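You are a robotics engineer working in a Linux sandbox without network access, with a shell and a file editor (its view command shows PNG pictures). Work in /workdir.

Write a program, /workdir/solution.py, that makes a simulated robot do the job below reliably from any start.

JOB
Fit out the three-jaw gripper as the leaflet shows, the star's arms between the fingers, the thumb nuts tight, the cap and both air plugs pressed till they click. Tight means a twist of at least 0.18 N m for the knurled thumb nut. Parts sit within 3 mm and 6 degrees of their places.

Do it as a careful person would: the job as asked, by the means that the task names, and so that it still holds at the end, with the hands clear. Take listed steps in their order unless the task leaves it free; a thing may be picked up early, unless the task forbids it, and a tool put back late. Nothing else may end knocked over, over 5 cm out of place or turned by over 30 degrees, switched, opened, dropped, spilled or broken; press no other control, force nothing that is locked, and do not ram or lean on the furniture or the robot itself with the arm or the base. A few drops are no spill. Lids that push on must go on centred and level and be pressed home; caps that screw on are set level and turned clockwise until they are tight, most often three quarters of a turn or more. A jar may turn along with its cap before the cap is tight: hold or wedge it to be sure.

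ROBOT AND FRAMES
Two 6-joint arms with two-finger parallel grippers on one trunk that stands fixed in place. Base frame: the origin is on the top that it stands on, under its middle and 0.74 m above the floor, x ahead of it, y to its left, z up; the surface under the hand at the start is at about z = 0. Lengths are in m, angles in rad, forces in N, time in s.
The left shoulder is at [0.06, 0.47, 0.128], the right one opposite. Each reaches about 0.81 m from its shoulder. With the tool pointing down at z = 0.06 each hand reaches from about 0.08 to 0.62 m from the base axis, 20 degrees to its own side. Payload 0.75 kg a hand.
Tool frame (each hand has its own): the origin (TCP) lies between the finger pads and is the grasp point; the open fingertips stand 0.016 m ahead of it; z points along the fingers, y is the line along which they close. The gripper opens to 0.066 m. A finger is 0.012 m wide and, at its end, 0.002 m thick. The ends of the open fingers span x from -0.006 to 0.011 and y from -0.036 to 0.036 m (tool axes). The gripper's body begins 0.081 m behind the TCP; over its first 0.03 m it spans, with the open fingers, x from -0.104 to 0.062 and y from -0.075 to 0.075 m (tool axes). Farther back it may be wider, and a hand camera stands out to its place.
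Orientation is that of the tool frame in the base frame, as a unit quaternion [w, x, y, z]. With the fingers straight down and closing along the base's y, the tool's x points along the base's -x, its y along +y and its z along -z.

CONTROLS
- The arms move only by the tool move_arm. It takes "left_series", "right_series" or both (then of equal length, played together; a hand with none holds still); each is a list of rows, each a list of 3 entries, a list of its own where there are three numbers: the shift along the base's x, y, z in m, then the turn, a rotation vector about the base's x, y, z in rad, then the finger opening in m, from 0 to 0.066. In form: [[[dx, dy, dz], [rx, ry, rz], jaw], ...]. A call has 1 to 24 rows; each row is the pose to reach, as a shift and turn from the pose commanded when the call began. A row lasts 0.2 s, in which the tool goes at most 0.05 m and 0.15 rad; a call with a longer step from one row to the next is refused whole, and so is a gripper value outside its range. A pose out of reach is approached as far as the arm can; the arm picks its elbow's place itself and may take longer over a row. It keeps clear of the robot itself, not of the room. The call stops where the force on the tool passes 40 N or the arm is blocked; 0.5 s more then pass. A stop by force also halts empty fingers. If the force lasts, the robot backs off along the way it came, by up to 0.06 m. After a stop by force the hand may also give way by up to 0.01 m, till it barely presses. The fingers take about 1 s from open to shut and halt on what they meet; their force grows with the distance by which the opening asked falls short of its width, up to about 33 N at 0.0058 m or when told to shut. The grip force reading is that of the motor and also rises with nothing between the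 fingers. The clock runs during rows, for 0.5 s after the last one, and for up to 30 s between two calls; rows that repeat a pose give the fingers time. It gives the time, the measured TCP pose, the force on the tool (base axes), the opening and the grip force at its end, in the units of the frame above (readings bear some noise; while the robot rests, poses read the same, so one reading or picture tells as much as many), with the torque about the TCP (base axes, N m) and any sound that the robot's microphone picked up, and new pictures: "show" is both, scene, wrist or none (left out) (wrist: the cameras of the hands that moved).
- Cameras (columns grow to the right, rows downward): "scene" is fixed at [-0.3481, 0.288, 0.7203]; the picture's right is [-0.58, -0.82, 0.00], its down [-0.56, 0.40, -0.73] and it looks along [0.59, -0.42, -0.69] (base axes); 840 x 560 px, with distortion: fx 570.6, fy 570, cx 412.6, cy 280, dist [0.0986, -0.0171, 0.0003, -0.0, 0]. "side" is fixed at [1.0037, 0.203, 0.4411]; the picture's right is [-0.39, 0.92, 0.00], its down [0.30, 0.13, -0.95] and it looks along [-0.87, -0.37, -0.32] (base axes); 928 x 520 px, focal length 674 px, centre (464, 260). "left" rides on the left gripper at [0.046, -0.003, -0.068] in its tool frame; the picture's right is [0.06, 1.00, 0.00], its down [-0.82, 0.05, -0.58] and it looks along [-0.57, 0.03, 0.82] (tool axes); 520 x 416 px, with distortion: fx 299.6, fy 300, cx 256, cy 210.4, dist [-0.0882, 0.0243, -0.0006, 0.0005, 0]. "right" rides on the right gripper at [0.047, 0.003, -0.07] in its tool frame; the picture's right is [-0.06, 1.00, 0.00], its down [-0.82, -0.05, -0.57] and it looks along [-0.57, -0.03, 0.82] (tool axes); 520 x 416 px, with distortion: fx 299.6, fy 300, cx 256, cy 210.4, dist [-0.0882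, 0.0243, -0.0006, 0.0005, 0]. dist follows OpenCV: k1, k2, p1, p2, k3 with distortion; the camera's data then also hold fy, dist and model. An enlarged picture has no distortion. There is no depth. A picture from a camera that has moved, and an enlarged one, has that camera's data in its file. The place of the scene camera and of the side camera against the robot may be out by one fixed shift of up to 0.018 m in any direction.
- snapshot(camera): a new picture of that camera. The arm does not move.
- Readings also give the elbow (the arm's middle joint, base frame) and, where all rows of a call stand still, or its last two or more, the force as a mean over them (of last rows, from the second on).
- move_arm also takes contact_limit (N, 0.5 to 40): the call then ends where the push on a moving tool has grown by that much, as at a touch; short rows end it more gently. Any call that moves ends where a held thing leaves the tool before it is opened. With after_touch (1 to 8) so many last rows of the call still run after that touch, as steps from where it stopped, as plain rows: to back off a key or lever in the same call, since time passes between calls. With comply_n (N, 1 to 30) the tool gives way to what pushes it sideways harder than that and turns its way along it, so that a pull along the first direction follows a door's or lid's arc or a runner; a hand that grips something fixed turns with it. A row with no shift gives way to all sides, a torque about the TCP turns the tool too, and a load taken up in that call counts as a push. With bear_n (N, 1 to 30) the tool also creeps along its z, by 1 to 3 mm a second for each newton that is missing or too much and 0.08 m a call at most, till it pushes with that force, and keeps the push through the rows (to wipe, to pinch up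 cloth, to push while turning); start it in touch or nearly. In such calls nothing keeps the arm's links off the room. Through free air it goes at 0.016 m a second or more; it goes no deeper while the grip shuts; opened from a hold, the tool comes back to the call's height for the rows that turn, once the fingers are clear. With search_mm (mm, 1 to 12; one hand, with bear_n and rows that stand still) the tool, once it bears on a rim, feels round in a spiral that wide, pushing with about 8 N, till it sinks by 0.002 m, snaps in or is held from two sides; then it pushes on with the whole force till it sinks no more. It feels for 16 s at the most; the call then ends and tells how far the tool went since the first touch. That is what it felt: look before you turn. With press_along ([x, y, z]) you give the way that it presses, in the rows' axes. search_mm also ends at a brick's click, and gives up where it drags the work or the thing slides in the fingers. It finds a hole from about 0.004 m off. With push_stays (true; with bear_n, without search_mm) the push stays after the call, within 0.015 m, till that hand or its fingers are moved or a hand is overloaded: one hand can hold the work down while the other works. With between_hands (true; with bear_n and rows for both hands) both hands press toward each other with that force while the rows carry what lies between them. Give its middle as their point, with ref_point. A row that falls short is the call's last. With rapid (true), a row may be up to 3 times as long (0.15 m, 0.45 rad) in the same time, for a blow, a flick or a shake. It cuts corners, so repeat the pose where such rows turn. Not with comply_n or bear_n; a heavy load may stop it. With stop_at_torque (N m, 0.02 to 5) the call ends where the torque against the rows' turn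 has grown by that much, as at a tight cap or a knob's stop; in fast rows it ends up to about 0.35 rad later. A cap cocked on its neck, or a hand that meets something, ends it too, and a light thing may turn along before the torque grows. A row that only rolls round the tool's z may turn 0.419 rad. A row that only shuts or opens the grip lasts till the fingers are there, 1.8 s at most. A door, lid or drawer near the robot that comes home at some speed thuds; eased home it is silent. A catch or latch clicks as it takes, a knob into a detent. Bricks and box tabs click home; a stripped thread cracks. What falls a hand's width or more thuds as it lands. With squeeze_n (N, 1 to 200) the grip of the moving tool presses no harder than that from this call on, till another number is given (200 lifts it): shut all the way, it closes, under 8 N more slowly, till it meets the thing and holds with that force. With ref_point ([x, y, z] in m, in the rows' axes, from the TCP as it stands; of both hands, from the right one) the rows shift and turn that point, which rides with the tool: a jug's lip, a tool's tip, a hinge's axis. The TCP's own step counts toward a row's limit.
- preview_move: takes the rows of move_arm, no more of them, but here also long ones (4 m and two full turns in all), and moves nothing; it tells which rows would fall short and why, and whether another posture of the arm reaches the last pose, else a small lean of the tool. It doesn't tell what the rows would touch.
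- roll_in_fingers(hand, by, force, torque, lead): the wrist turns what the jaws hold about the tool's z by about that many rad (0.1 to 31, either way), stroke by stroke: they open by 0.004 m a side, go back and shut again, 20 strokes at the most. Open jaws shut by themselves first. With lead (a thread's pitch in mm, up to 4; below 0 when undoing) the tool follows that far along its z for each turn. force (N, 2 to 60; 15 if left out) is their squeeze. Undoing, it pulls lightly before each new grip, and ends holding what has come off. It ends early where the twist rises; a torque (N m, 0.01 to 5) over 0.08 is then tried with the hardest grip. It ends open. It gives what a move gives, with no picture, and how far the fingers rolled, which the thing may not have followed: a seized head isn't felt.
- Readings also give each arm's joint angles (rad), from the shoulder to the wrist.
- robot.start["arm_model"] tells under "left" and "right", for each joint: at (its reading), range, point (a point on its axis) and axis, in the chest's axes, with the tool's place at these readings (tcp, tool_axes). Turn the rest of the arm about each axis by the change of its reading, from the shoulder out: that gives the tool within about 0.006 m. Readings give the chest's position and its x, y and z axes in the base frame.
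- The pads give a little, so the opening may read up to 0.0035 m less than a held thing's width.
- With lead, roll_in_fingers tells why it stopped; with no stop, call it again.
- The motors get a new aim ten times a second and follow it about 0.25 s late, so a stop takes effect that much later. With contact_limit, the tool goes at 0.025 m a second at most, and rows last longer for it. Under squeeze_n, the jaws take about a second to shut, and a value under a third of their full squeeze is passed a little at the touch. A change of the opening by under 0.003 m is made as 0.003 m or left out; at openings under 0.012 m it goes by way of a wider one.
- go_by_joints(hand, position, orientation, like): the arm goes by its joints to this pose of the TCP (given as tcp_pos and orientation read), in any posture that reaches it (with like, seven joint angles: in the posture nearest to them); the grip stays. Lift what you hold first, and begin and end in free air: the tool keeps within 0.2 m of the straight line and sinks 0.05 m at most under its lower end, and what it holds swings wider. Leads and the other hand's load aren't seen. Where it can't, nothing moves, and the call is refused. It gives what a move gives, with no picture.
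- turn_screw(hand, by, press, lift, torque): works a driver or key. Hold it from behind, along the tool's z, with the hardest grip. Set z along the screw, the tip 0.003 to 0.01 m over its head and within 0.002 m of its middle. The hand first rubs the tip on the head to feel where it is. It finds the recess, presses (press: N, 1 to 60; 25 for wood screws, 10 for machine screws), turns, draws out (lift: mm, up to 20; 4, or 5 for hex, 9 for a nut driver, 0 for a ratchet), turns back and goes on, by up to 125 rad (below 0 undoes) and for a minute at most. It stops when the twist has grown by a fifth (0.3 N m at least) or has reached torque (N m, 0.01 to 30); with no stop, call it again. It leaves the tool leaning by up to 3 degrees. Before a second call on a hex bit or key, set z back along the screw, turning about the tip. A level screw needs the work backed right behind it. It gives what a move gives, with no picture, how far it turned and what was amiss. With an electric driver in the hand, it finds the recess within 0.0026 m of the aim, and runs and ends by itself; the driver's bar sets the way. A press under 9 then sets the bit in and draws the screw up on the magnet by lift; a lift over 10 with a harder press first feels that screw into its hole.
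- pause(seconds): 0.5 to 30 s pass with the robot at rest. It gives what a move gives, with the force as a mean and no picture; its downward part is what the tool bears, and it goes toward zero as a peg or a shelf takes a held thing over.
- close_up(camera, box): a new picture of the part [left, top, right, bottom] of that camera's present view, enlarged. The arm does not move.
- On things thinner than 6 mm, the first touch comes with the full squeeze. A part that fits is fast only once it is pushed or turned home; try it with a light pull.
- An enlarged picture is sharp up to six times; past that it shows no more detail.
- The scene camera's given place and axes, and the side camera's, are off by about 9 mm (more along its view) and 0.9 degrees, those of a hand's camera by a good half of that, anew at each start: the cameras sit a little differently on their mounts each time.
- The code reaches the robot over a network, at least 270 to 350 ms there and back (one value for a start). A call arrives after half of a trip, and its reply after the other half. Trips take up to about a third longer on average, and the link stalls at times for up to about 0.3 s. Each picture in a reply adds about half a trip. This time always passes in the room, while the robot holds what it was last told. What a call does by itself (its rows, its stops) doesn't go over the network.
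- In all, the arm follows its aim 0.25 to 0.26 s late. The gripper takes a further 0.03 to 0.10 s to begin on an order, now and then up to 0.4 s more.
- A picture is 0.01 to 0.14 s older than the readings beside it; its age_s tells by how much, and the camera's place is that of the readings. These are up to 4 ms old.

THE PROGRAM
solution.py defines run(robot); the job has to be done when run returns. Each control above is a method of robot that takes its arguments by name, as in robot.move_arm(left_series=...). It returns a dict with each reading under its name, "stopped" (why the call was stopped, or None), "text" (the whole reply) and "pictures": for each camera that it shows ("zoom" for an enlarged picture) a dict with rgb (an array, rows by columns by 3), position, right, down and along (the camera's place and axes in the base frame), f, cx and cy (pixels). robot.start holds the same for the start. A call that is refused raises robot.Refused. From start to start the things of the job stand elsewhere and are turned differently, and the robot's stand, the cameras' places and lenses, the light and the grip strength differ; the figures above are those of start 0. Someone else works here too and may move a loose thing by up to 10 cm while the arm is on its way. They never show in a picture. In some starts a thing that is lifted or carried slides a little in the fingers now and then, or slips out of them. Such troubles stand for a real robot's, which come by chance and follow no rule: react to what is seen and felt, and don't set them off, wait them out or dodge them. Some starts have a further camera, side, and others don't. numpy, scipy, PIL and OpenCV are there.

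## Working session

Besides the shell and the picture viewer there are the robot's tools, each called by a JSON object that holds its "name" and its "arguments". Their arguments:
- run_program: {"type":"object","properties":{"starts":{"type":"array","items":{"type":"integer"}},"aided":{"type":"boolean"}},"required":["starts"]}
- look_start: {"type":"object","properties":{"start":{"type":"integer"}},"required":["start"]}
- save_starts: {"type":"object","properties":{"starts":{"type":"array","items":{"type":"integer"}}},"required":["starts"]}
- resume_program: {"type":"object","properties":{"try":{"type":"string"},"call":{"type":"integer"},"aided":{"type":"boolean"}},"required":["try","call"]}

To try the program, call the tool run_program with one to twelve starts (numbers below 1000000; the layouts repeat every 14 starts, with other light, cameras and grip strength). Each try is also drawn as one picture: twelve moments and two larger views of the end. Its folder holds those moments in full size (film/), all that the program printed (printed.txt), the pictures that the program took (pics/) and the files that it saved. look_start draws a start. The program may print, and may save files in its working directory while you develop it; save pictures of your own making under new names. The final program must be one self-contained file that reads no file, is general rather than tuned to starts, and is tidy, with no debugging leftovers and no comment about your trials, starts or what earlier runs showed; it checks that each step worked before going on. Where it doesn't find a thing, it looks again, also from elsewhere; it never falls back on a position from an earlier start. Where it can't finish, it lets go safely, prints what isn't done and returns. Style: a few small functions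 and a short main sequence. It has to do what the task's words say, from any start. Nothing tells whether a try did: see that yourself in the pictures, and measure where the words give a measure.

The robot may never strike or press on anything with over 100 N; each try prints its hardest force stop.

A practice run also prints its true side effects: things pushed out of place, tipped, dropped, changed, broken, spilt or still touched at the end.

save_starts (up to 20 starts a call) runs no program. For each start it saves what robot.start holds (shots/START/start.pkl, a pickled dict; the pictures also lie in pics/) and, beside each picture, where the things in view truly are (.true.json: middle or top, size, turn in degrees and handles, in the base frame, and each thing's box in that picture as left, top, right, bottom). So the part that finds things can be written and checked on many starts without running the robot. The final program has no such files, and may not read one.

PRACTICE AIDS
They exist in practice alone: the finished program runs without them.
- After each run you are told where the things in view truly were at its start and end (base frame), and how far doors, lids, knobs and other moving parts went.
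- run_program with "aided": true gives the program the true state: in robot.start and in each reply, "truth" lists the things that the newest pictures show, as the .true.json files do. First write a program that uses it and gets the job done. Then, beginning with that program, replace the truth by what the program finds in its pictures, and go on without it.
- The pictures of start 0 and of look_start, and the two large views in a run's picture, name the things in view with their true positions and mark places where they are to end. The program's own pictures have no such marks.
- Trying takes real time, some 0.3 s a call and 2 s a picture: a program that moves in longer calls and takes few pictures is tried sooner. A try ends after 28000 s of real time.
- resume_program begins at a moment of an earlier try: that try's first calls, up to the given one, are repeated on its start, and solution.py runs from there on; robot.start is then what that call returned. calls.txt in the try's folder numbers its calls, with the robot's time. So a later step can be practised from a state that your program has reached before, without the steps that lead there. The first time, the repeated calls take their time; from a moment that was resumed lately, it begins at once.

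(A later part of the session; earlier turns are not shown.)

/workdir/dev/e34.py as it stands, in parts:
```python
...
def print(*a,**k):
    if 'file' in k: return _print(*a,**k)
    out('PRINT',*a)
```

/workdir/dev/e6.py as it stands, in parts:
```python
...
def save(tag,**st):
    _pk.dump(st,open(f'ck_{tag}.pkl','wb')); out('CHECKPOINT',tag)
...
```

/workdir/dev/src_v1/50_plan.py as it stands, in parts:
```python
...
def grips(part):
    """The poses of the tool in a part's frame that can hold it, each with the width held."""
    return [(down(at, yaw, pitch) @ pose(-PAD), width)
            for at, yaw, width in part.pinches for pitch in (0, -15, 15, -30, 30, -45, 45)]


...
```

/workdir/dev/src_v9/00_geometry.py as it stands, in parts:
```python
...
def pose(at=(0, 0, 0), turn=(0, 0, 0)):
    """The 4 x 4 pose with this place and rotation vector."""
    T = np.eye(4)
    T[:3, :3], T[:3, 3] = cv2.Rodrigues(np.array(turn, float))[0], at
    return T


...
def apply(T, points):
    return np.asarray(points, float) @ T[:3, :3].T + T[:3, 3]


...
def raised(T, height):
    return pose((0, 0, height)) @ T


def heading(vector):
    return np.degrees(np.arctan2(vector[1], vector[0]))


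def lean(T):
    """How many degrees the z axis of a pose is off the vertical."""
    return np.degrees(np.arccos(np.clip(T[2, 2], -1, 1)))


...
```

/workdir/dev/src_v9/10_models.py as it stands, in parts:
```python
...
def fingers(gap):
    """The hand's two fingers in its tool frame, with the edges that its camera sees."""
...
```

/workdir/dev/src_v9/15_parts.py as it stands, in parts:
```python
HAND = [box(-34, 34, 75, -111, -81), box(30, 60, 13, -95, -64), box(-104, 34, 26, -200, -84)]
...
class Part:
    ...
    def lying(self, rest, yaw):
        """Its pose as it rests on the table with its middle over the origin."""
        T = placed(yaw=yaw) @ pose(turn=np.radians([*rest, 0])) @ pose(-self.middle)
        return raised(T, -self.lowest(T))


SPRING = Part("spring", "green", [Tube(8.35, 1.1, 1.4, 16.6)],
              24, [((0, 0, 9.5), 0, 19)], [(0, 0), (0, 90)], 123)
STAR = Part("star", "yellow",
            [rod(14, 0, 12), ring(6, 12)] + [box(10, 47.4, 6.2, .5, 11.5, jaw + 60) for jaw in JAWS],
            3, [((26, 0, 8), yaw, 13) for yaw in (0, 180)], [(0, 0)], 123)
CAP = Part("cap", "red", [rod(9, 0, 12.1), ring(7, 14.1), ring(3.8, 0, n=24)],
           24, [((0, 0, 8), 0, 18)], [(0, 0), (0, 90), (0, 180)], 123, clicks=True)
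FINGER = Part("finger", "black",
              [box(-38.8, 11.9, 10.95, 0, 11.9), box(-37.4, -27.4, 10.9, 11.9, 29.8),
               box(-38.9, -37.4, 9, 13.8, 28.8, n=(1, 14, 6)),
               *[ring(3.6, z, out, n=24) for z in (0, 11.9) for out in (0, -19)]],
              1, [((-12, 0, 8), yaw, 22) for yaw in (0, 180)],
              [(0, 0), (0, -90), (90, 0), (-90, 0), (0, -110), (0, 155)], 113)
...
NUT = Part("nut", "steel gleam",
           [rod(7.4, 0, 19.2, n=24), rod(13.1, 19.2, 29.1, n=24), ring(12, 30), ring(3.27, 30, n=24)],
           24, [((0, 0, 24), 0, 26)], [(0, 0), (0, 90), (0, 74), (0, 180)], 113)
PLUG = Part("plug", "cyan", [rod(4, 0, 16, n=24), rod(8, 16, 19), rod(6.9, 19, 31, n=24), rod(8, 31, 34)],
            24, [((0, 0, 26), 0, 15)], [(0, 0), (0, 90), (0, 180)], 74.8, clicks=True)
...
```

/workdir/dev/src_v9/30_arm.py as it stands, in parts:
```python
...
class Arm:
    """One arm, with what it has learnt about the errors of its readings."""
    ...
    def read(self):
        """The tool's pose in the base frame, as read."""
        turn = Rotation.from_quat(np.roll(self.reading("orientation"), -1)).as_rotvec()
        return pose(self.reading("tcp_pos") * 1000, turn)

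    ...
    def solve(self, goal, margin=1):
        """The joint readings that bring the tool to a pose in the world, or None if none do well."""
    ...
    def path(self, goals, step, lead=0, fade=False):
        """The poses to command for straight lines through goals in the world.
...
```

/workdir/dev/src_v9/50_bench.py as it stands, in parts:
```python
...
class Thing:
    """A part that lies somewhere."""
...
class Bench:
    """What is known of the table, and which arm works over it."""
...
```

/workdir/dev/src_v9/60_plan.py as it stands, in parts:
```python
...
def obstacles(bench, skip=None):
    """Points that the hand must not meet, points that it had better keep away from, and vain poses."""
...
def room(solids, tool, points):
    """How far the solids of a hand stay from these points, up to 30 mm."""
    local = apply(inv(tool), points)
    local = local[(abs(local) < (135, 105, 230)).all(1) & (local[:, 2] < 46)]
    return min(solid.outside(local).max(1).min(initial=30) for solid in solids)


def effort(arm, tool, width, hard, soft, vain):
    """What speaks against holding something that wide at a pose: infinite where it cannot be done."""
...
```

{"name": "run_program", "arguments": {"starts": [212,213,214,215,216,217,218,219,220,221,222,223]}}

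```text
start 212: the program ran to its end; ended at 1558 s after 831 calls; force stops 0; side effects: none; picture: runs/038_start212/film.png
truly, at the start (base frame, m): green spring middle [0.116, -0.118, 0.009], turned 45.0 degrees; pusher star middle [0.059, -0.266, 0.006], turned 95.0 degrees; gripper finger middle [0.221, -0.188, 0.015], turned -163.0 degrees; gripper finger middle [0.29, -0.123, 0.015], turned -175.0 degrees; gripper finger middle [0.231, -0.317, 0.015], turned 172.0 degrees; red cap middle [0.217, 0.206, 0.019], turned 59.0 degrees; knurled thumb nut middle [0.148, 0.161, 0.027], turned 155.0 degrees; knurled thumb nut middle [0.172, 0.211, 0.027], turned 155.0 degrees; knurled thumb nut middle [0.195, 0.26, 0.027], turned 155.0 degrees; blue air plug middle [0.019, 0.179, 0.027], turned 171.0 degrees; blue air plug middle [0.027, 0.229, 0.027], turned 171.0 degrees; parts board middle [0.197, 0.199, 0.01], turned 65.0 degrees; plug holder middle [0.023, 0.204, 0.013], turned 81.0 degrees
truly, at the end (base frame, m): green spring middle [0.136, -0.012, 0.092], turned 66.0 degrees; pusher star middle [0.144, -0.01, 0.107], turned 90.0 degrees; gripper finger middle [0.079, -0.01, 0.106], turned 180.0 degrees; gripper finger middle [0.163, 0.038, 0.106], turned 60.0 degrees; gripper finger middle [0.163, -0.058, 0.106], turned -60.0 degrees; red cap middle [0.135, -0.01, 0.121], turned 33.0 degrees; knurled thumb nut middle [0.169, -0.07, 0.118], turned 118.0 degrees; knurled thumb nut middle [0.17, 0.05, 0.118], turned 123.0 degrees; knurled thumb nut middle [0.066, -0.01, 0.118], turned 162.0 degrees; blue air plug middle [0.211, -0.03, 0.076], turned -97.0 degrees; blue air plug middle [0.211, 0.01, 0.076], turned -97.0 degrees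; parts board middle [0.197, 0.2, 0.01], turned 64.0 degrees; plug holder middle [0.024, 0.205, 0.013], turned 81.0 degrees

start 213: the program ran to its end; ended at 1534 s after 828 calls; force stops 0; side effects: none; picture: runs/038_start213/film.png
truly, at the start (base frame, m): green spring middle [0.071, 0.285, 0.009], turned -165.0 degrees; pusher star middle [0.013, -0.252, 0.006], turned 123.0 degrees; gripper finger middle [0.056, -0.143, 0.015], turned -176.0 degrees; gripper finger middle [0.186, -0.203, 0.015], turned -167.0 degrees; gripper finger middle [0.197, -0.33, 0.015], turned -162.0 degrees; red cap middle [0.299, 0.15, 0.019], turned -171.0 degrees; knurled thumb nut middle [0.256, 0.115, 0.027], turned 174.0 degrees; knurled thumb nut middle [0.262, 0.169, 0.027], turned 174.0 degrees; knurled thumb nut middle [0.268, 0.224, 0.027], turned 174.0 degrees; blue air plug middle [0.166, 0.234, 0.027], turned -157.0 degrees; blue air plug middle [0.147, 0.28, 0.027], turned -157.0 degrees; plug holder middle [0.157, 0.257, 0.013], turned 113.0 degrees; parts board middle [0.29, 0.166, 0.01], turned 84.0 degrees
truly, at the end (base frame, m): green spring middle [0.135, -0.008, 0.092], turned -165.0 degrees; pusher star middle [0.144, -0.01, 0.107], turned 90.0 degrees; gripper finger middle [0.163, -0.058, 0.106], turned -60.0 degrees; gripper finger middle [0.163, 0.038, 0.106], turned 60.0 degrees; gripper finger middle [0.08, -0.01, 0.106], turned 180.0 degrees; red cap middle [0.135, -0.01, 0.121], turned 164.0 degrees; knurled thumb nut middle [0.17, -0.07, 0.118], turned 137.0 degrees; knurled thumb nut middle [0.066, -0.01, 0.118], turned 159.0 degrees; knurled thumb nut middle [0.17, 0.05, 0.118], turned 126.0 degrees;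 blue air plug middle [0.211, -0.03, 0.076], turned -98.0 degrees; blue air plug middle [0.211, 0.01, 0.076], turned -98.0 degrees; plug holder middle [0.156, 0.258, 0.013], turned 113.0 degrees; parts board middle [0.288, 0.168, 0.01], turned 83.0 degrees

start 214: the program ran to its end; ended at 1416 s after 765 calls; force stops 0; side effects: none; picture: runs/038_start214/film.png
truly, at the start (base frame, m): green spring middle [0.327, 0.326, 0.013], turned -147.0 degrees; pusher star middle [0.101, -0.13, 0.006], turned 66.0 degrees; gripper finger middle [0.278, -0.057, 0.015], turned -160.0 degrees; gripper finger middle [0.221, -0.121, 0.015], turned 54.0 degrees; gripper finger middle [0.273, -0.265, 0.015], turned -169.0 degrees; red cap middle [0.306, 0.23, 0.019], turned -170.0 degrees; knurled thumb nut middle [0.261, 0.166, 0.027], turned -170.0 degrees; knurled thumb nut middle [0.251, 0.22, 0.027], turned -170.0 degrees; knurled thumb nut middle [0.242, 0.275, 0.027], turned -170.0 degrees; blue air plug middle [0.018, 0.261, 0.027], turned 166.0 degrees; blue air plug middle [0.03, 0.309, 0.027], turned 166.0 degrees; parts board middle [0.279, 0.225, 0.01], turned 100.0 degrees
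truly, at the end (base frame, m): green spring middle [0.134, 0.039, 0.092], turned 44.0 degrees; pusher star middle [0.144, 0.04, 0.107], turned 91.0 degrees; gripper finger middle [0.163, -0.008, 0.106], turned -60.0 degrees; gripper finger middle [0.163, 0.088, 0.106], turned 60.0 degrees; gripper finger middle [0.08, 0.04, 0.106], turned 180.0 degrees; red cap middle [0.135, 0.04, 0.121], turned 165.0 degrees; knurled thumb nut middle [0.17, -0.02, 0.118], turned 138.0 degrees; knurled thumb nut middle [0.17, 0.1, 0.118], turned 113.0 degrees; knurled thumb nut middle [0.066, 0.04, 0.118], turned 113.0 degrees; blue air plug middle [0.211, 0.02, 0.076], turned -89.0 degrees; blue air plug middle [0.211, 0.06, 0.076], turned -130.0 degrees; parts board middle [0.276, 0.226, 0.01], turned 100.0 degrees; plug holder middle [0.023, 0.285, 0.013], turned 75.0 degrees

start 215: the program ran to its end; ended at 1530 s after 815 calls; force stops 0; side effects: none; picture: runs/038_start215/film.png
truly, at the start (base frame, m): green spring middle [0.016, 0.219, 0.009], turned 91.0 degrees; pusher star middle [0.1, -0.197, 0.006], turned 135.0 degrees; gripper finger middle [0.208, -0.084, 0.015], turned 159.0 degrees; gripper finger middle [0.288, -0.176, 0.015], turned 152.0 degrees; gripper finger middle [0.257, -0.293, 0.015], turned -74.0 degrees; red cap middle [0.353, 0.18, 0.019], turned -147.0 degrees; knurled thumb nut middle [0.336, 0.104, 0.027], turned -147.0 degrees; knurled thumb nut middle [0.306, 0.15, 0.027], turned -147.0 degrees; knurled thumb nut middle [0.276, 0.196, 0.027], turned -147.0 degrees; blue air plug middle [0.132, 0.28, 0.027], turned 145.0 degrees; blue air plug middle [0.161, 0.32, 0.027], turned 145.0 degrees; parts board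 middle [0.329, 0.165, 0.01], turned 123.0 degrees; plug holder middle [0.147, 0.3, 0.013], turned 55.0 degrees
truly, at the end (base frame, m): green spring middle [0.185, 0.042, 0.092], turned 96.0 degrees; pusher star middle [0.181, 0.047, 0.107], turned -149.0 degrees; gripper finger middle [0.213, -0.009, 0.106], turned -60.0 degrees; gripper finger middle [0.213, 0.088, 0.106], turned 60.0 degrees; gripper finger middle [0.129, 0.04, 0.106], turned 180.0 degrees; red cap middle [0.185, 0.04, 0.121], turned 175.0 degrees; knurled thumb nut middle [0.22, 0.1, 0.118], turned 143.0 degrees; knurled thumb nut middle [0.116, 0.04, 0.118], turned -169.0 degrees; knurled thumb nut middle [0.219, -0.02, 0.118], turned 153.0 degrees; blue air plug middle [0.261, 0.02, 0.076], turned -125.0 degrees; blue air plug middle [0.261, 0.06, 0.076], turned -166.0 degrees; plug holder middle [0.147, 0.301, 0.013], turned 56.0 degrees; parts board middle [0.329, 0.168, 0.01], turned 123.0 degrees

start 216: the program ran to its end; ended at 1514 s after 829 calls; force stops 0; side effects: none; picture: runs/038_start216/film.png
truly, at the start (base frame, m): green spring middle [0.054, 0.13, 0.009], turned 72.0 degrees; pusher star middle [-0.001, -0.152, 0.006], turned 92.0 degrees; gripper finger middle [0.206, -0.155, 0.015], turned -179.0 degrees; gripper finger middle [0.237, -0.209, 0.015], turned -162.0 degrees; gripper finger middle [0.22, -0.312, 0.015], turned 162.0 degrees; red cap middle [0.325, 0.132, 0.019], turned -156.0 degrees; knurled thumb nut middle [0.287, 0.034, 0.027], turned -47.0 degrees; knurled thumb nut middle [0.274, 0.109, 0.027], turned -156.0 degrees; knurled thumb nut middle [0.251, 0.159, 0.027], turned -156.0 degrees; blue air plug middle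 [0.144, 0.238, 0.027], turned 173.0 degrees; blue air plug middle [0.151, 0.288, 0.027], turned 173.0 degrees; parts board middle [0.299, 0.121, 0.01], turned 114.0 degrees; plug holder middle [0.147, 0.263, 0.013], turned 83.0 degrees
truly, at the end (base frame, m): green spring middle [0.136, -0.008, 0.092], turned 72.0 degrees; pusher star middle [0.144, -0.01, 0.107], turned 91.0 degrees; gripper finger middle [0.163, -0.058, 0.106], turned -60.0 degrees; gripper finger middle [0.079, -0.01, 0.106], turned 180.0 degrees; gripper finger middle [0.163, 0.038, 0.106], turned 60.0 degrees; red cap middle [0.135, -0.01, 0.121], turned -121.0 degrees; knurled thumb nut middle [0.066, -0.01, 0.118], turned -96.0 degrees; knurled thumb nut middle [0.17, 0.05, 0.118], turned 158.0 degrees; knurled thumb nut middle [0.169, -0.07, 0.118], turned 157.0 degrees; blue air plug middle [0.211, -0.03, 0.076], turned -115.0 degrees; blue air plug middle [0.211, 0.01, 0.076], turned -114.0 degrees; plug holder middle [0.147, 0.265, 0.013], turned 83.0 degrees; parts board middle [0.298, 0.122, 0.01], turned 114.0 degrees

start 217: the program ran to its end; ended at 1520 s after 825 calls; force stops 0; side effects: none; picture: runs/038_start217/film.png
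truly, at the start (base frame, m): green spring middle [0.341, 0.294, 0.009], turned 7.0 degrees; pusher star middle [0.011, -0.196, 0.006], turned 101.0 degrees; gripper finger middle [0.188, -0.199, 0.015], turned 180.0 degrees; gripper finger middle [0.19, -0.156, 0.015], turned -177.0 degrees; gripper finger middle [0.284, -0.316, 0.015], turned -160.0 degrees; red cap middle [0.317, 0.206, 0.019], turned -170.0 degrees; knurled thumb nut middle [0.272, 0.142, 0.027], turned -170.0 degrees; knurled thumb nut middle [0.265, 0.185, 0.027], turned 53.0 degrees; knurled thumb nut middle [0.252, 0.25, 0.027], turned -170.0 degrees; blue air plug middle [0.145, 0.157, 0.027], turned -170.0 degrees; blue air plug middle [0.136, 0.206, 0.027], turned -170.0 degrees; parts board middle [0.29, 0.201, 0.01], turned 100.0 degrees; plug holder middle [0.141, 0.181, 0.013], turned 100.0 degrees
truly, at the end (base frame, m): green spring middle [0.136, -0.008, 0.092], turned -124.0 degrees; pusher star middle [0.144, -0.01, 0.107], turned 90.0 degrees; gripper finger middle [0.08, -0.01, 0.106], turned -180.0 degrees; gripper finger middle [0.163, -0.058, 0.106], turned -60.0 degrees; gripper finger middle [0.163, 0.038, 0.106], turned 60.0 degrees; red cap middle [0.135, -0.01, 0.121], turned 160.0 degrees; knurled thumb nut middle [0.066, -0.01, 0.118], turned -156.0 degrees; knurled thumb nut middle [0.169, -0.07, 0.118], turned -12.0 degrees; knurled thumb nut middle [0.17, 0.05, 0.118], turned 128.0 degrees; blue air plug middle [0.211, -0.03, 0.076], turned -135.0 degrees; blue air plug middle [0.211, 0.01, 0.076], turned -114.0 degrees; parts board middle [0.289, 0.202, 0.01], turned 100.0 degrees; plug holder middle [0.141, 0.182, 0.013], turned 101.0 degrees

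start 218: the program ran to its end; ended at 1541 s after 833 calls; force stops 0; side effects: none; picture: runs/038_start218/film.png
truly, at the start (base frame, m): green spring middle [0.061, -0.117, 0.009], turned 140.0 degrees; pusher star middle [0.032, -0.212, 0.006], turned 126.0 degrees; gripper finger middle [0.252, -0.138, 0.015], turned -35.0 degrees; gripper finger middle [0.233, -0.238, 0.015], turned -144.0 degrees; gripper finger middle [0.183, -0.336, 0.015], turned -129.0 degrees; red cap middle [0.296, 0.163, 0.019], turned 159.0 degrees; knurled thumb nut middle [0.224, 0.131, 0.027], turned 159.0 degrees; knurled thumb nut middle [0.244, 0.183, 0.027], turned 159.0 degrees; knurled thumb nut middle [0.263, 0.234, 0.027], turned 159.0 degrees; blue air plug middle [0.085, 0.126, 0.027], turned 151.0 degrees; blue air plug middle [0.109, 0.17, 0.027], turned 151.0 degrees; parts board middle [0.27, 0.173, 0.01], turned 69.0 degrees; plug holder middle [0.097, 0.148, 0.013], turned 61.0 degrees
truly, at the end (base frame, m): green spring middle [0.135, -0.012, 0.092], turned 138.0 degrees; pusher star middle [0.144, -0.01, 0.107], turned 91.0 degrees; gripper finger middle [0.163, 0.038, 0.106], turned 60.0 degrees; gripper finger middle [0.079, -0.01, 0.106], turned -180.0 degrees; gripper finger middle [0.163, -0.058, 0.106], turned -60.0 degrees; red cap middle [0.135, -0.01, 0.121], turned 120.0 degrees; knurled thumb nut middle [0.17, 0.05, 0.118], turned 104.0 degrees; knurled thumb nut middle [0.066, -0.01, 0.118], turned -171.0 degrees; knurled thumb nut middle [0.169, -0.07, 0.118], turned 95.0 degrees; blue air plug middle [0.211, 0.01, 0.076], turned -119.0 degrees; blue air plug middle [0.211, -0.03, 0.076], turned -180.0 degrees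; parts board middle [0.269, 0.174, 0.01], turned 69.0 degrees; plug holder middle [0.097, 0.148, 0.013], turned 61.0 degrees

start 219: the program ran to its end; ended at 1231 s after 523 calls; force stops 0; side effects: none; picture: runs/038_start219/film.png
truly, at the start (base frame, m): green spring middle [0.004, 0.124, 0.009], turned -96.0 degrees; pusher star middle [0.112, -0.282, 0.006], turned -13.0 degrees; gripper finger middle [0.278, -0.108, 0.015], turned -150.0 degrees; gripper finger middle [0.231, -0.246, 0.015], turned -148.0 degrees; gripper finger middle [0.263, -0.176, 0.015], turned 160.0 degrees; red cap middle [0.285, 0.174, 0.019], turned -153.0 degrees; knurled thumb nut middle [0.26, 0.1, 0.027], turned -153.0 degrees; knurled thumb nut middle [0.235, 0.149, 0.027], turned -153.0 degrees; knurled thumb nut middle [0.193, 0.207, 0.027], turned -39.0 degrees; blue air plug middle [0.035, 0.182, 0.027], turned -174.0 degrees; blue air plug middle [0.03, 0.231, 0.027], turned -174.0 degrees; parts board middle [0.26, 0.162, 0.01], turned 117.0 degrees; plug holder middle [0.032, 0.206, 0.013], turned 96.0 degrees
truly, at the end (base frame, m): green spring middle [0.135, -0.009, 0.092], turned -106.0 degrees; pusher star middle [0.131, -0.018, 0.107], turned -30.0 degrees; gripper finger middle [0.237, -0.14, 0.011], turned 170.0 degrees; gripper finger middle [0.163, 0.038, 0.106], turned 60.0 degrees; gripper finger middle [0.08, -0.01, 0.106], turned -180.0 degrees; red cap middle [0.135, -0.01, 0.121], turned 178.0 degrees; knurled thumb nut middle [0.26, 0.1, 0.027], turned -153.0 degrees; knurled thumb nut middle [0.235, 0.149, 0.027], turned -153.0 degrees; knurled thumb nut middle [0.193, 0.207, 0.027], turned -39.0 degrees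; blue air plug middle [0.035, 0.182, 0.027], turned -174.0 degrees; blue air plug middle [0.03, 0.231, 0.027], turned -174.0 degrees; parts board middle [0.26, 0.162, 0.01], turned 117.0 degrees; plug holder middle [0.032, 0.206, 0.013], turned 96.0 degrees
Trying again: the finger is no longer there.
Trying again: the right arm stopped in row 1 (right hand): the held thing left the tool; the commanded pose is now the measured one.
Trying again: no hand can take the finger.
Trying again: no hand can take the finger.
Trying again: no hand can take the finger.
Trying again: no hand can take the finger.
Trying again: no hand can take the finger.
Trying again: no hand can take the finger.
Trying again: no hand can take the finger.
Trying again: no hand can take the finger.
Trying again: no hand can take the finger.
Trying again: no hand can take the finger.
Trying again: no hand can take the finger.
Trying again: no hand can take the finger.
Trying again: the finger is no longer there.
Stopped: the finger could not be fitted. Not fitted: finger, nut, nut, nut, plug, plug.

start 220: the program ran to its end; ended at 1807 s after 978 calls; force stops 0; side effects: none; picture: runs/038_start220/film.png
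truly, at the start (base frame, m): green spring middle [-0.003, 0.105, 0.009], turned -102.0 degrees; pusher star middle [0.014, -0.301, 0.006], turned -24.0 degrees; gripper finger middle [0.21, -0.186, 0.015], turned -155.0 degrees; gripper finger middle [0.158, -0.276, 0.015], turned -180.0 degrees; gripper finger middle [0.247, -0.359, 0.015], turned -132.0 degrees; red cap middle [0.204, 0.129, 0.019], turned -176.0 degrees; knurled thumb nut middle [0.152, 0.071, 0.027], turned -176.0 degrees; knurled thumb nut middle [0.13, 0.131, 0.027], turned 160.0 degrees; knurled thumb nut middle [0.145, 0.18, 0.027], turned -176.0 degrees; blue air plug middle [0.067, 0.132, 0.027], turned 171.0 degrees; blue air plug middle [0.074, 0.181, 0.027], turned 171.0 degrees; parts board middle [0.176, 0.127, 0.01], turned 94.0 degrees; plug holder middle [0.07, 0.157, 0.013], turned 81.0 degrees
truly, at the end (base frame, m): green spring middle [0.135, -0.061, 0.092], turned -113.0 degrees; pusher star middle [0.13, -0.068, 0.107], turned -30.0 degrees; gripper finger middle [0.163, -0.108, 0.106], turned -60.0 degrees; gripper finger middle [0.163, -0.012, 0.106], turned 60.0 degrees; gripper finger middle [0.079, -0.06, 0.106], turned -180.0 degrees; red cap middle [0.135, -0.06, 0.121], turned -100.0 degrees; knurled thumb nut middle [0.066, -0.06, 0.118], turned 153.0 degrees; knurled thumb nut middle [0.169, -0.12, 0.118], turned 124.0 degrees; knurled thumb nut middle [0.17, 0.0, 0.118], turned 131.0 degrees; blue air plug middle [0.211, -0.04, 0.076], turned -110.0 degrees; blue air plug middle [0.211, -0.08, 0.076], turned -144.0 degrees; parts board middle [0.175, 0.128, 0.01], turned 94.0 degrees; plug holder middle [0.07, 0.158, 0.013], turned 81.0 degrees

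start 221: the program ran to its end; ended at 1661 s after 889 calls; force stops 0; side effects: none; picture: runs/038_start221/film.png
truly, at the start (base frame, m): green spring middle [0.219, 0.246, 0.021], turned -16.0 degrees; pusher star middle [0.027, -0.221, 0.006], turned 108.0 degrees; gripper finger middle [0.251, -0.156, 0.015], turned 161.0 degrees; gripper finger middle [0.297, -0.22, 0.015], turned -152.0 degrees; gripper finger middle [0.214, -0.301, 0.015], turned -179.0 degrees; red cap middle [0.21, 0.196, 0.019], turned -170.0 degrees; knurled thumb nut middle [0.165, 0.132, 0.027], turned -170.0 degrees; knurled thumb nut middle [0.155, 0.186, 0.027], turned -170.0 degrees; knurled thumb nut middle [0.145, 0.24, 0.027], turned -170.0 degrees; blue air plug middle [0.005, 0.163, 0.027], turned -178.0 degrees; blue air plug middle [0.003, 0.213, 0.027], turned -178.0 degrees; parts board middle [0.183, 0.191, 0.01], turned 100.0 degrees; plug holder middle [0.004, 0.188, 0.013], turned 92.0 degrees
truly, at the end (base frame, m): green spring middle [0.134, -0.01, 0.092], turned -56.0 degrees; pusher star middle [0.144, -0.01, 0.107], turned 90.0 degrees; gripper finger middle [0.163, 0.038, 0.106], turned 60.0 degrees; gripper finger middle [0.08, -0.01, 0.106], turned 180.0 degrees; gripper finger middle [0.163, -0.058, 0.106], turned -60.0 degrees; red cap middle [0.135, -0.01, 0.121], turned 165.0 degrees; knurled thumb nut middle [0.17, -0.07, 0.118], turned 140.0 degrees; knurled thumb nut middle [0.066, -0.01, 0.118], turned 174.0 degrees; knurled thumb nut middle [0.17, 0.05, 0.118], turned 135.0 degrees; blue air plug middle [0.211, 0.01, 0.076], turned -88.0 degrees; blue air plug middle [0.211, -0.03, 0.076], turned -83.0 degrees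; parts board middle [0.183, 0.191, 0.01], turned 100.0 degrees; plug holder middle [0.004, 0.188, 0.013], turned 92.0 degrees

start 222: the program ran to its end; ended at 1438 s after 781 calls; force stops 0; side effects: none; picture: runs/038_start222/film.png
truly, at the start (base frame, m): green spring middle [0.268, 0.126, 0.009], turned 30.0 degrees; pusher star middle [0.078, -0.2, 0.006], turned 5.0 degrees; gripper finger middle [0.254, -0.153, 0.015], turned -150.0 degrees; gripper finger middle [0.1, -0.094, 0.015], turned 167.0 degrees; gripper finger middle [0.171, -0.261, 0.015], turned -68.0 degrees; red cap middle [0.326, 0.275, 0.019], turned -169.0 degrees; knurled thumb nut middle [0.281, 0.21, 0.027], turned -169.0 degrees; knurled thumb nut middle [0.271, 0.264, 0.027], turned -169.0 degrees; knurled thumb nut middle [0.27, 0.329, 0.027], turned -5.0 degrees; blue air plug middle [0.167, 0.218, 0.027], turned 169.0 degrees; blue air plug middle [0.177, 0.267, 0.027], turned 169.0 degrees; parts board middle [0.298, 0.269, 0.01], turned 101.0 degrees; plug holder middle [0.172, 0.242, 0.013], turned 79.0 degrees
truly, at the end (base frame, m): green spring middle [0.134, 0.04, 0.092], turned -71.0 degrees; pusher star middle [0.131, 0.033, 0.107], turned -30.0 degrees; gripper finger middle [0.08, 0.04, 0.106], turned -180.0 degrees; gripper finger middle [0.163, -0.008, 0.106], turned -60.0 degrees; gripper finger middle [0.163, 0.088, 0.106], turned 60.0 degrees; red cap middle [0.135, 0.04, 0.121], turned 135.0 degrees; knurled thumb nut middle [0.066, 0.04, 0.118], turned 129.0 degrees; knurled thumb nut middle [0.17, 0.1, 0.118], turned 119.0 degrees; knurled thumb nut middle [0.17, -0.02, 0.118], turned -72.0 degrees; blue air plug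 middle [0.211, 0.06, 0.076], turned -133.0 degrees; blue air plug middle [0.211, 0.02, 0.076], turned -117.0 degrees; parts board middle [0.297, 0.269, 0.01], turned 101.0 degrees; plug holder middle [0.171, 0.242, 0.013], turned 79.0 degrees

start 223: the program ran to its end; ended at 1523 s after 788 calls; force stops 0; side effects: none; picture: runs/038_start223/film.png
truly, at the start (base frame, m): green spring middle [0.254, 0.206, 0.009], turned 92.0 degrees; pusher star middle [0.157, -0.19, 0.006], turned 140.0 degrees; gripper finger middle [0.287, -0.145, 0.015], turned 57.0 degrees; gripper finger middle [0.265, -0.213, 0.015], turned 175.0 degrees; gripper finger middle [0.283, -0.269, 0.015], turned -167.0 degrees; red cap middle [0.201, 0.22, 0.019], turned -97.0 degrees; knurled thumb nut middle [0.124, 0.153, 0.027], turned 177.0 degrees; knurled thumb nut middle [0.126, 0.208, 0.027], turned 177.0 degrees; knurled thumb nut middle [0.148, 0.263, 0.027], turned 141.0 degrees; blue air plug middle [0.007, 0.155, 0.027], turned 170.0 degrees; blue air plug middle [0.016, 0.204, 0.027], turned 170.0 degrees; parts board middle [0.154, 0.207, 0.01], turned 87.0 degrees; plug holder middle [0.011, 0.18, 0.013], turned 80.0 degrees
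truly, at the end (base frame, m): green spring middle [0.134, -0.009, 0.092], turned 62.0 degrees; pusher star middle [0.144, -0.01, 0.107], turned 90.0 degrees; gripper finger middle [0.163, 0.038, 0.106], turned 60.0 degrees; gripper finger middle [0.079, -0.01, 0.106], turned -180.0 degrees; gripper finger middle [0.163, -0.058, 0.106], turned -60.0 degrees; red cap middle [0.135, -0.01, 0.121], turned -107.0 degrees; knurled thumb nut middle [0.066, -0.01, 0.118], turned 156.0 degrees; knurled thumb nut middle [0.17, 0.05, 0.118], turned 124.0 degrees; knurled thumb nut middle [0.169, -0.07, 0.118], turned 36.0 degrees; blue air plug middle [0.211, -0.03, 0.076], turned -96.0 degrees; blue air plug middle [0.211, 0.01, 0.076], turned -84.0 degrees; parts board middle [0.154, 0.207, 0.01], turned 87.0 degrees; plug holder middle [0.011, 0.18, 0.013], turned 80.0 degrees
```

```bash
cd /workdir; python3 - <<'EOF'
from PIL import Image, ImageDraw
import glob,os
g=sorted(glob.glob('runs/038_start219/pics/*.png'),key=lambda s:int(os.path.basename(s).split('_')[0]))
print([os.path.basename(x)[:-4] for x in g if int(os.path.basename(x).split('_')[0])>290])
sel=[x for x in g if int(os.path.basename(x).split('_')[0])>290]
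sel=sel[:12]+sel[-8:]
im=Image.new('RGB',(5*300,4*240))
for i,x in enumerate(sel):
    p=Image.open(x).resize((300,240)); ImageDraw.Draw(p).text((4,4),os.path.basename(x),fill=(255,0,0)); im.paste(p,(300*(i%5),240*(i//5)))
im.save('tmp/a.png')
EOF
```

```text
['291_zoom', '294_right', '295_zoom', '296_zoom', '297_zoom', '298_zoom', '300_zoom', '305_zoom', '312_zoom', '316_zoom', '317_zoom', '340_zoom', '344_right', '345_zoom', '346_zoom', '347_zoom', '348_zoom', '351_right', '352_zoom', '356_zoom', '357_zoom', '360_right', '361_zoom', '362_zoom', '363_zoom', '364_zoom', '367_right', '368_zoom', '372_zoom', '373_zoom', '376_right', '377_zoom', '378_zoom', '379_zoom', '381_zoom', '383_right', '384_zoom', '388_zoom', '389_zoom', '392_right', '393_zoom', '394_zoom', '395_zoom', '397_zoom', '399_right', '400_zoom', '404_zoom', '405_zoom', '408_right', '409_zoom', '410_zoom', '411_zoom', '413_zoom', '415_right', '416_zoom', '420_zoom', '421_zoom', '424_right', '425_zoom', '426_zoom', '427_zoom', '428_zoom', '431_right', '432_zoom', '436_zoom', '437_zoom', '440_right', '441_zoom', '442_zoom', '443_zoom', '444_zoom', '447_right', '448_zoom', '452_zoom', '453_zoom', '456_right', '457_zoom', '458_zoom', '459_zoom', '460_zoom', '462_right', '463_zoom', '468_zoom', '469_zoom', '472_right', '473_zoom', '474_zoom', '475_zoom', '476_zoom', '478_right', '479_zoom', '483_zoom', '484_zoom', '488_right', '489_zoom', '490_zoom', '491_zoom', '492_zoom', '494_right', '495_zoom', '499_zoom', '500_zoom', '503_right', '504_zoom', '505_zoom', '506_zoom', '507_zoom', '510_right', '511_zoom', '515_zoom', '516_zoom', '519_right', '520_zoom', '521_zoom', '522_zoom', '523_zoom', '525_right', '526_zoom', '531_zoom', '532_zoom', '535_right', '536_zoom', '537_zoom', '538_zoom', '539_zoom', '545_zoom', '552_zoom',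 '553_zoom', '556_left', '557_zoom', '558_zoom', '559_zoom', '560_zoom', '561_zoom', '563_left', '564_zoom', '566_left', '567_zoom', '571_right', '572_zoom', '573_zoom', '574_zoom', '576_right', '577_zoom']
```

View /workdir/tmp/a.png

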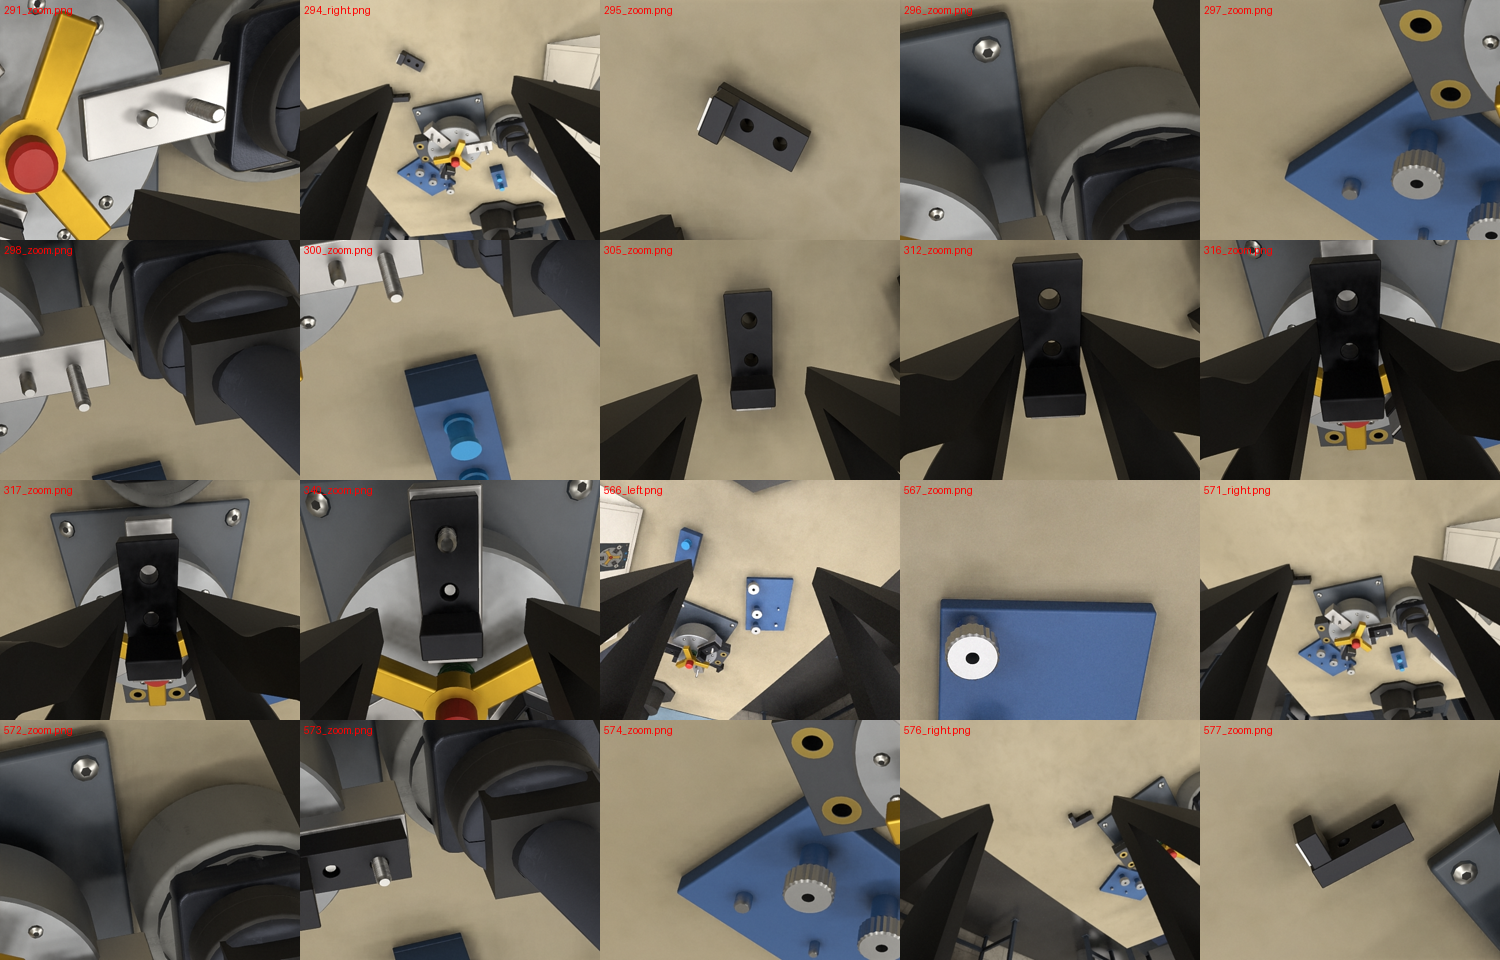

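View /workdir/runs/038_start219/film.png

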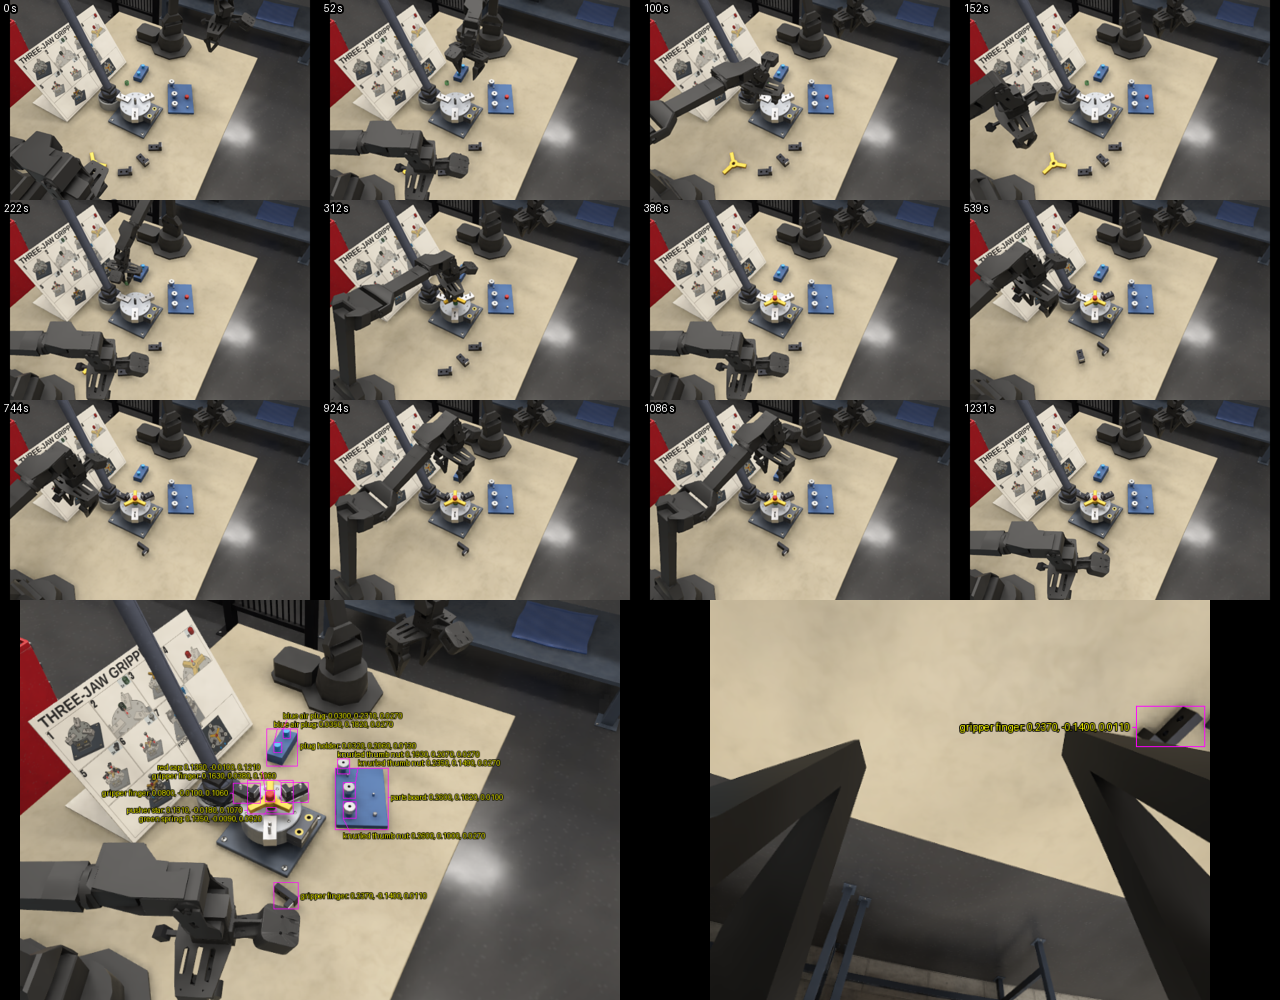

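```bash
cd /workdir; sed -n 330,380p runs/038_start219/calls.txt | awk '{printf "%s:%s ", $1,$4}'; echo; ls dev/*.py | tr '\n' ' '; cat > dev/off.py <<'EOF'
"""offline planner harness"""
import glob, pickle, types, sys
src=''.join(open(f).read() for f in sorted(glob.glob('/workdir/dev/src/*.py')))
exec(src)
np.set_printoptions(precision=2, suppress=True, linewidth=220)
PARTS={p.name:p for p in (SPRING,STAR,CAP,FINGER,NUT,PLUG)}
def load(f):
    st=pickle.load(open(f,'rb')); robot=types.SimpleNamespace(start=st['start'])
    arms=[Arm(robot,'left'),Arm(robot,'right')]
    for a,d in zip(arms,st['arms']): a.__dict__.update(d); a.base=a.mean_base
    b=Bench(arms); b.arm=arms[st['arm']]; b.base=st['base']; b.ground=st['ground']
    b.loose,b.fitted=([Thing(PARTS[n],T) for n,T in st[k]] for k in ('loose','fitted'))
    return b
Arm.allows=lambda s,g: True
Arm.park=lambda s: None
EOF
cat > dev/t219.py <<'EOF'
exec(open('/workdir/dev/off.py').read())
b=load('/workdir/runs/034_start79/ck_5.pkl')
b.loose=[t for t in b.loose if t.part is not FINGER]
at=apply(b.base,(237,-140,0)); print(at, b.base)
for rest in [(90,0),(-90,0)]:
  for yaw in (-10,170):
    T=pose((at[0],at[1],0))@FINGER.lying(rest,yaw+heading(b.base[:,0]))
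    print(rest,yaw,'tab dir',T[:3,2], 'tab at', T[:3,0]*-1)
    th=Thing(FINGER,T); ar=obstacles(b,th)
    for arm in b.arms:
        for g,w in FINGER.grips[-8:]:
            tool=T@g
            if 180-lean(tool)<52:
                sol=fingers(w+10)+HAND
                print('   ',arm.side,'tilt %.0f'%(180-lean(tool)),'z',tool[:3,2],'x',tool[:3,0],'low %.1f'%apply(tool,np.concatenate([s.corners for s in sol]))[:,2].min(),'room %.1f'%room(sol,tool,ar[0]),'ik',arm.solve(tool),arm.solve(raised(tool,70)) is not None,'eff %.1f'%effort(arm,tool,w,*ar))
EOF
python3 dev/t219.py
```

```text
330:move_arm 331:move_arm 332:snapshot 333:close_up 334:close_up 335:close_up 336:close_up 337:move_arm 338:snapshot 339:close_up 340:move_arm 341:move_arm 342:go_by_joints 343:close_up 344:close_up 345:move_arm 346:move_arm 347:snapshot 348:close_up 349:close_up 350:close_up 351:close_up 352:move_arm 353:snapshot 354:close_up 355:move_arm 356:move_arm 357:go_by_joints 358:close_up 359:close_up 360:move_arm 361:move_arm 362:snapshot 363:close_up 364:close_up 365:close_up 366:close_up 367:move_arm 368:snapshot 369:close_up 370:move_arm 371:move_arm 372:go_by_joints 373:close_up 374:close_up 375:move_arm 376:move_arm 377:snapshot 378:close_up 379:close_up 380:close_up 
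dev/ba.py dev/chuckfit.py dev/e1.py dev/e2.py dev/e3.py dev/e30.py dev/e31.py dev/e32.py dev/e33.py dev/e34.py dev/e35.py dev/e36.py dev/e37.py dev/e38.py dev/e39.py dev/e4.py dev/e5.py dev/e6.py dev/e7.py dev/e8.py dev/e9.py dev/ed.py dev/final_v8.py dev/final_v9.py dev/grid.py dev/hooks.py dev/kin.py dev/lib0.py dev/mont.py dev/off.py dev/p_tmp.py dev/refine.py dev/refine2.py dev/t1.py dev/t10.py dev/t11.py dev/t12.py dev/t13.py dev/t14.py dev/t15.py dev/t16.py dev/t17.py dev/t18.py dev/t19.py dev/t2.py dev/t20.py dev/t21.py dev/t22.py dev/t23.py dev/t24.py dev/t25.py dev/t26.py dev/t27.py dev/t3.py dev/t30.py dev/t31.py dev/t32.py dev/t33.py dev/t34.py dev/t35.py dev/t36.py dev/t37.py dev/t38.py dev/t39.py dev/t4.py dev/t40.py dev/t41.py dev/t42.py dev/t43.py dev/t44.py dev/t45.py dev/t46.py dev/t47.py dev/t48.py dev/t49.py dev/t5.py dev/t50.py dev/t51.py dev/t52.py dev/t53.py dev/t54.py dev/t55.py dev/t56.py dev/t57.py dev/t58.py dev/t59.py dev/t6.py dev/t60.py dev/t7.py dev/t8.py dev/t9.py dev/v.py dev/vis0.py [  99.13 -127.85   -0.71] [[   1.     -0.01    0.   -139.18]
 [   0.01    1.      0.      9.91]
 [   0.      0.      1.     -0.71]
 [   0.      0.      0.      1.  ]]
(90, 0) -10 tab dir [-0.16 -0.99  0.  ] tab at [-0.99  0.16 -0.  ]
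    left tilt 50 z [ 0.13  0.76 -0.64] x [-0.11 -0.63 -0.77] low 3.9 room 30.0 ik None False eff inf
    left tilt 40 z [ 0.11  0.63 -0.77] x [-0.13 -0.76 -0.64] low 3.9 room 30.0 ik None False eff inf
    left tilt 40 z [ 0.11  0.63 -0.77] x [0.13 0.76 0.64] low 3.9 room 30.0 ik None False eff inf
    left tilt 50 z [ 0.13  0.76 -0.64] x [0.11 0.63 0.77] low -10.3 room 30.0 ik None False eff inf
    right tilt 50 z [ 0.13  0.76 -0.64] x [-0.11 -0.63 -0.77] low 3.9 room 30.0 ik None False eff inf
    right tilt 40 z [ 0.11  0.63 -0.77] x [-0.13 -0.76 -0.64] low 3.9 room 30.0 ik None True eff inf
    right tilt 40 z [ 0.11  0.63 -0.77] x [0.13 0.76 0.64] low 3.9 room 30.0 ik None True eff inf
    right tilt 50 z [ 0.13  0.76 -0.64] x [0.11 0.63 0.77] low -10.3 room 30.0 ik None False eff inf
(90, 0) 170 tab dir [0.16 0.99 0.  ] tab at [ 0.99 -0.16 -0.  ]
    left tilt 50 z [-0.13 -0.76 -0.64] x [ 0.11  0.63 -0.77] low 3.9 room -15.0 ik [ 1.1   0.72  1.43  1.18  0.53 -1.57] True eff inf
    left tilt 40 z [-0.11 -0.63 -0.77] x [ 0.13  0.76 -0.64] low 3.9 room -9.2 ik [ 1.13  0.74  1.29  0.7   0.64 -1.1 ] True eff inf
    left tilt 40 z [-0.11 -0.63 -0.77] x [-0.13 -0.76  0.64] low 3.9 room -12.3 ik [1.13 0.73 1.32 0.73 0.62 2.01] True eff inf
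    left tilt 50 z [-0.13 -0.76 -0.64] x [-0.11 -0.63  0.77] low -10.3 room -15.0 ik [1.1  0.72 1.46 1.22 0.53 1.52] True eff inf
    right tilt 50 z [-0.13 -0.76 -0.64] x [ 0.11  0.63 -0.77] low 3.9 room -15.0 ik [ 1.15  0.85  1.16 -0.15  1.97  2.9 ] True eff inf
    right tilt 40 z [-0.11 -0.63 -0.77] x [ 0.13  0.76 -0.64] low 3.9 room -9.2 ik None True eff inf
    right tilt 40 z [-0.11 -0.63 -0.77] x [-0.13 -0.76  0.64] low 3.9 room -12.3 ik [ 1.14  0.75  1.29 -0.11  1.77 -0.23] True eff inf
    right tilt 50 z [-0.13 -0.76 -0.64] x [-0.11 -0.63  0.77] low -10.3 room -15.0 ik [ 1.15  0.88  1.13 -0.15  1.97 -0.24] True eff inf
(-90, 0) -10 tab dir [0.16 0.99 0.  ] tab at [-0.99  0.16 -0.  ]
    left tilt 40 z [-0.11 -0.63 -0.77] x [-0.13 -0.76  0.64] low 3.9 room -14.9 ik [1.16 0.7  1.39 0.75 0.58 2.01] True eff inf
    left tilt 50 z [-0.13 -0.76 -0.64] x [-0.11 -0.63  0.77] low -10.3 room -15.0 ik None True eff inf
    left tilt 50 z [-0.13 -0.76 -0.64] x [ 0.11  0.63 -0.77] low 3.9 room -15.0 ik [ 1.14  0.68  1.5   1.23  0.49 -1.61] True eff inf
    left tilt 40 z [-0.11 -0.63 -0.77] x [ 0.13  0.76 -0.64] low 3.9 room -14.1 ik [ 1.17  0.7   1.36  0.72  0.59 -1.09] True eff inf
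    right tilt 40 z [-0.11 -0.63 -0.77] x [-0.13 -0.76  0.64] low 3.9 room -14.9 ik [ 1.18  0.73  1.32 -0.09  1.76 -0.2 ] True eff inf
    right tilt 50 z [-0.13 -0.76 -0.64] x [-0.11 -0.63  0.77] low -10.3 room -15.0 ik [ 1.19  0.86  1.16 -0.12  1.96 -0.2 ] True eff inf
    right tilt 50 z [-0.13 -0.76 -0.64] x [ 0.11  0.63 -0.77] low 3.9 room -15.0 ik None False eff inf
    right tilt 40 z [-0.11 -0.63 -0.77] x [ 0.13  0.76 -0.64] low 3.9 room -14.1 ik None False eff inf
(-90, 0) 170 tab dir [-0.16 -0.99  0.  ] tab at [ 0.99 -0.16 -0.  ]
    left tilt 40 z [ 0.11  0.63 -0.77] x [0.13 0.76 0.64] low 3.9 room 30.0 ik None False eff inf
    left tilt 50 z [ 0.13  0.76 -0.64] x [0.11 0.63 0.77] low -10.3 room 30.0 ik None False eff inf
    left tilt 50 z [ 0.13  0.76 -0.64] x [-0.11 -0.63 -0.77] low 3.9 room 30.0 ik None False eff inf
    left tilt 40 z [ 0.11  0.63 -0.77] x [-0.13 -0.76 -0.64] low 3.9 room 30.0 ik None False eff inf
    right tilt 40 z [ 0.11  0.63 -0.77] x [0.13 0.76 0.64] low 3.9 room 30.0 ik None True eff inf
    right tilt 50 z [ 0.13  0.76 -0.64] x [0.11 0.63 0.77] low -10.3 room 30.0 ik None False eff inf
    right tilt 50 z [ 0.13  0.76 -0.64] x [-0.11 -0.63 -0.77] low 3.9 room 30.0 ik None False eff inf
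    right tilt 40 z [ 0.11  0.63 -0.77] x [-0.13 -0.76 -0.64] low 3.9 room 30.0 ik None True eff inf
```

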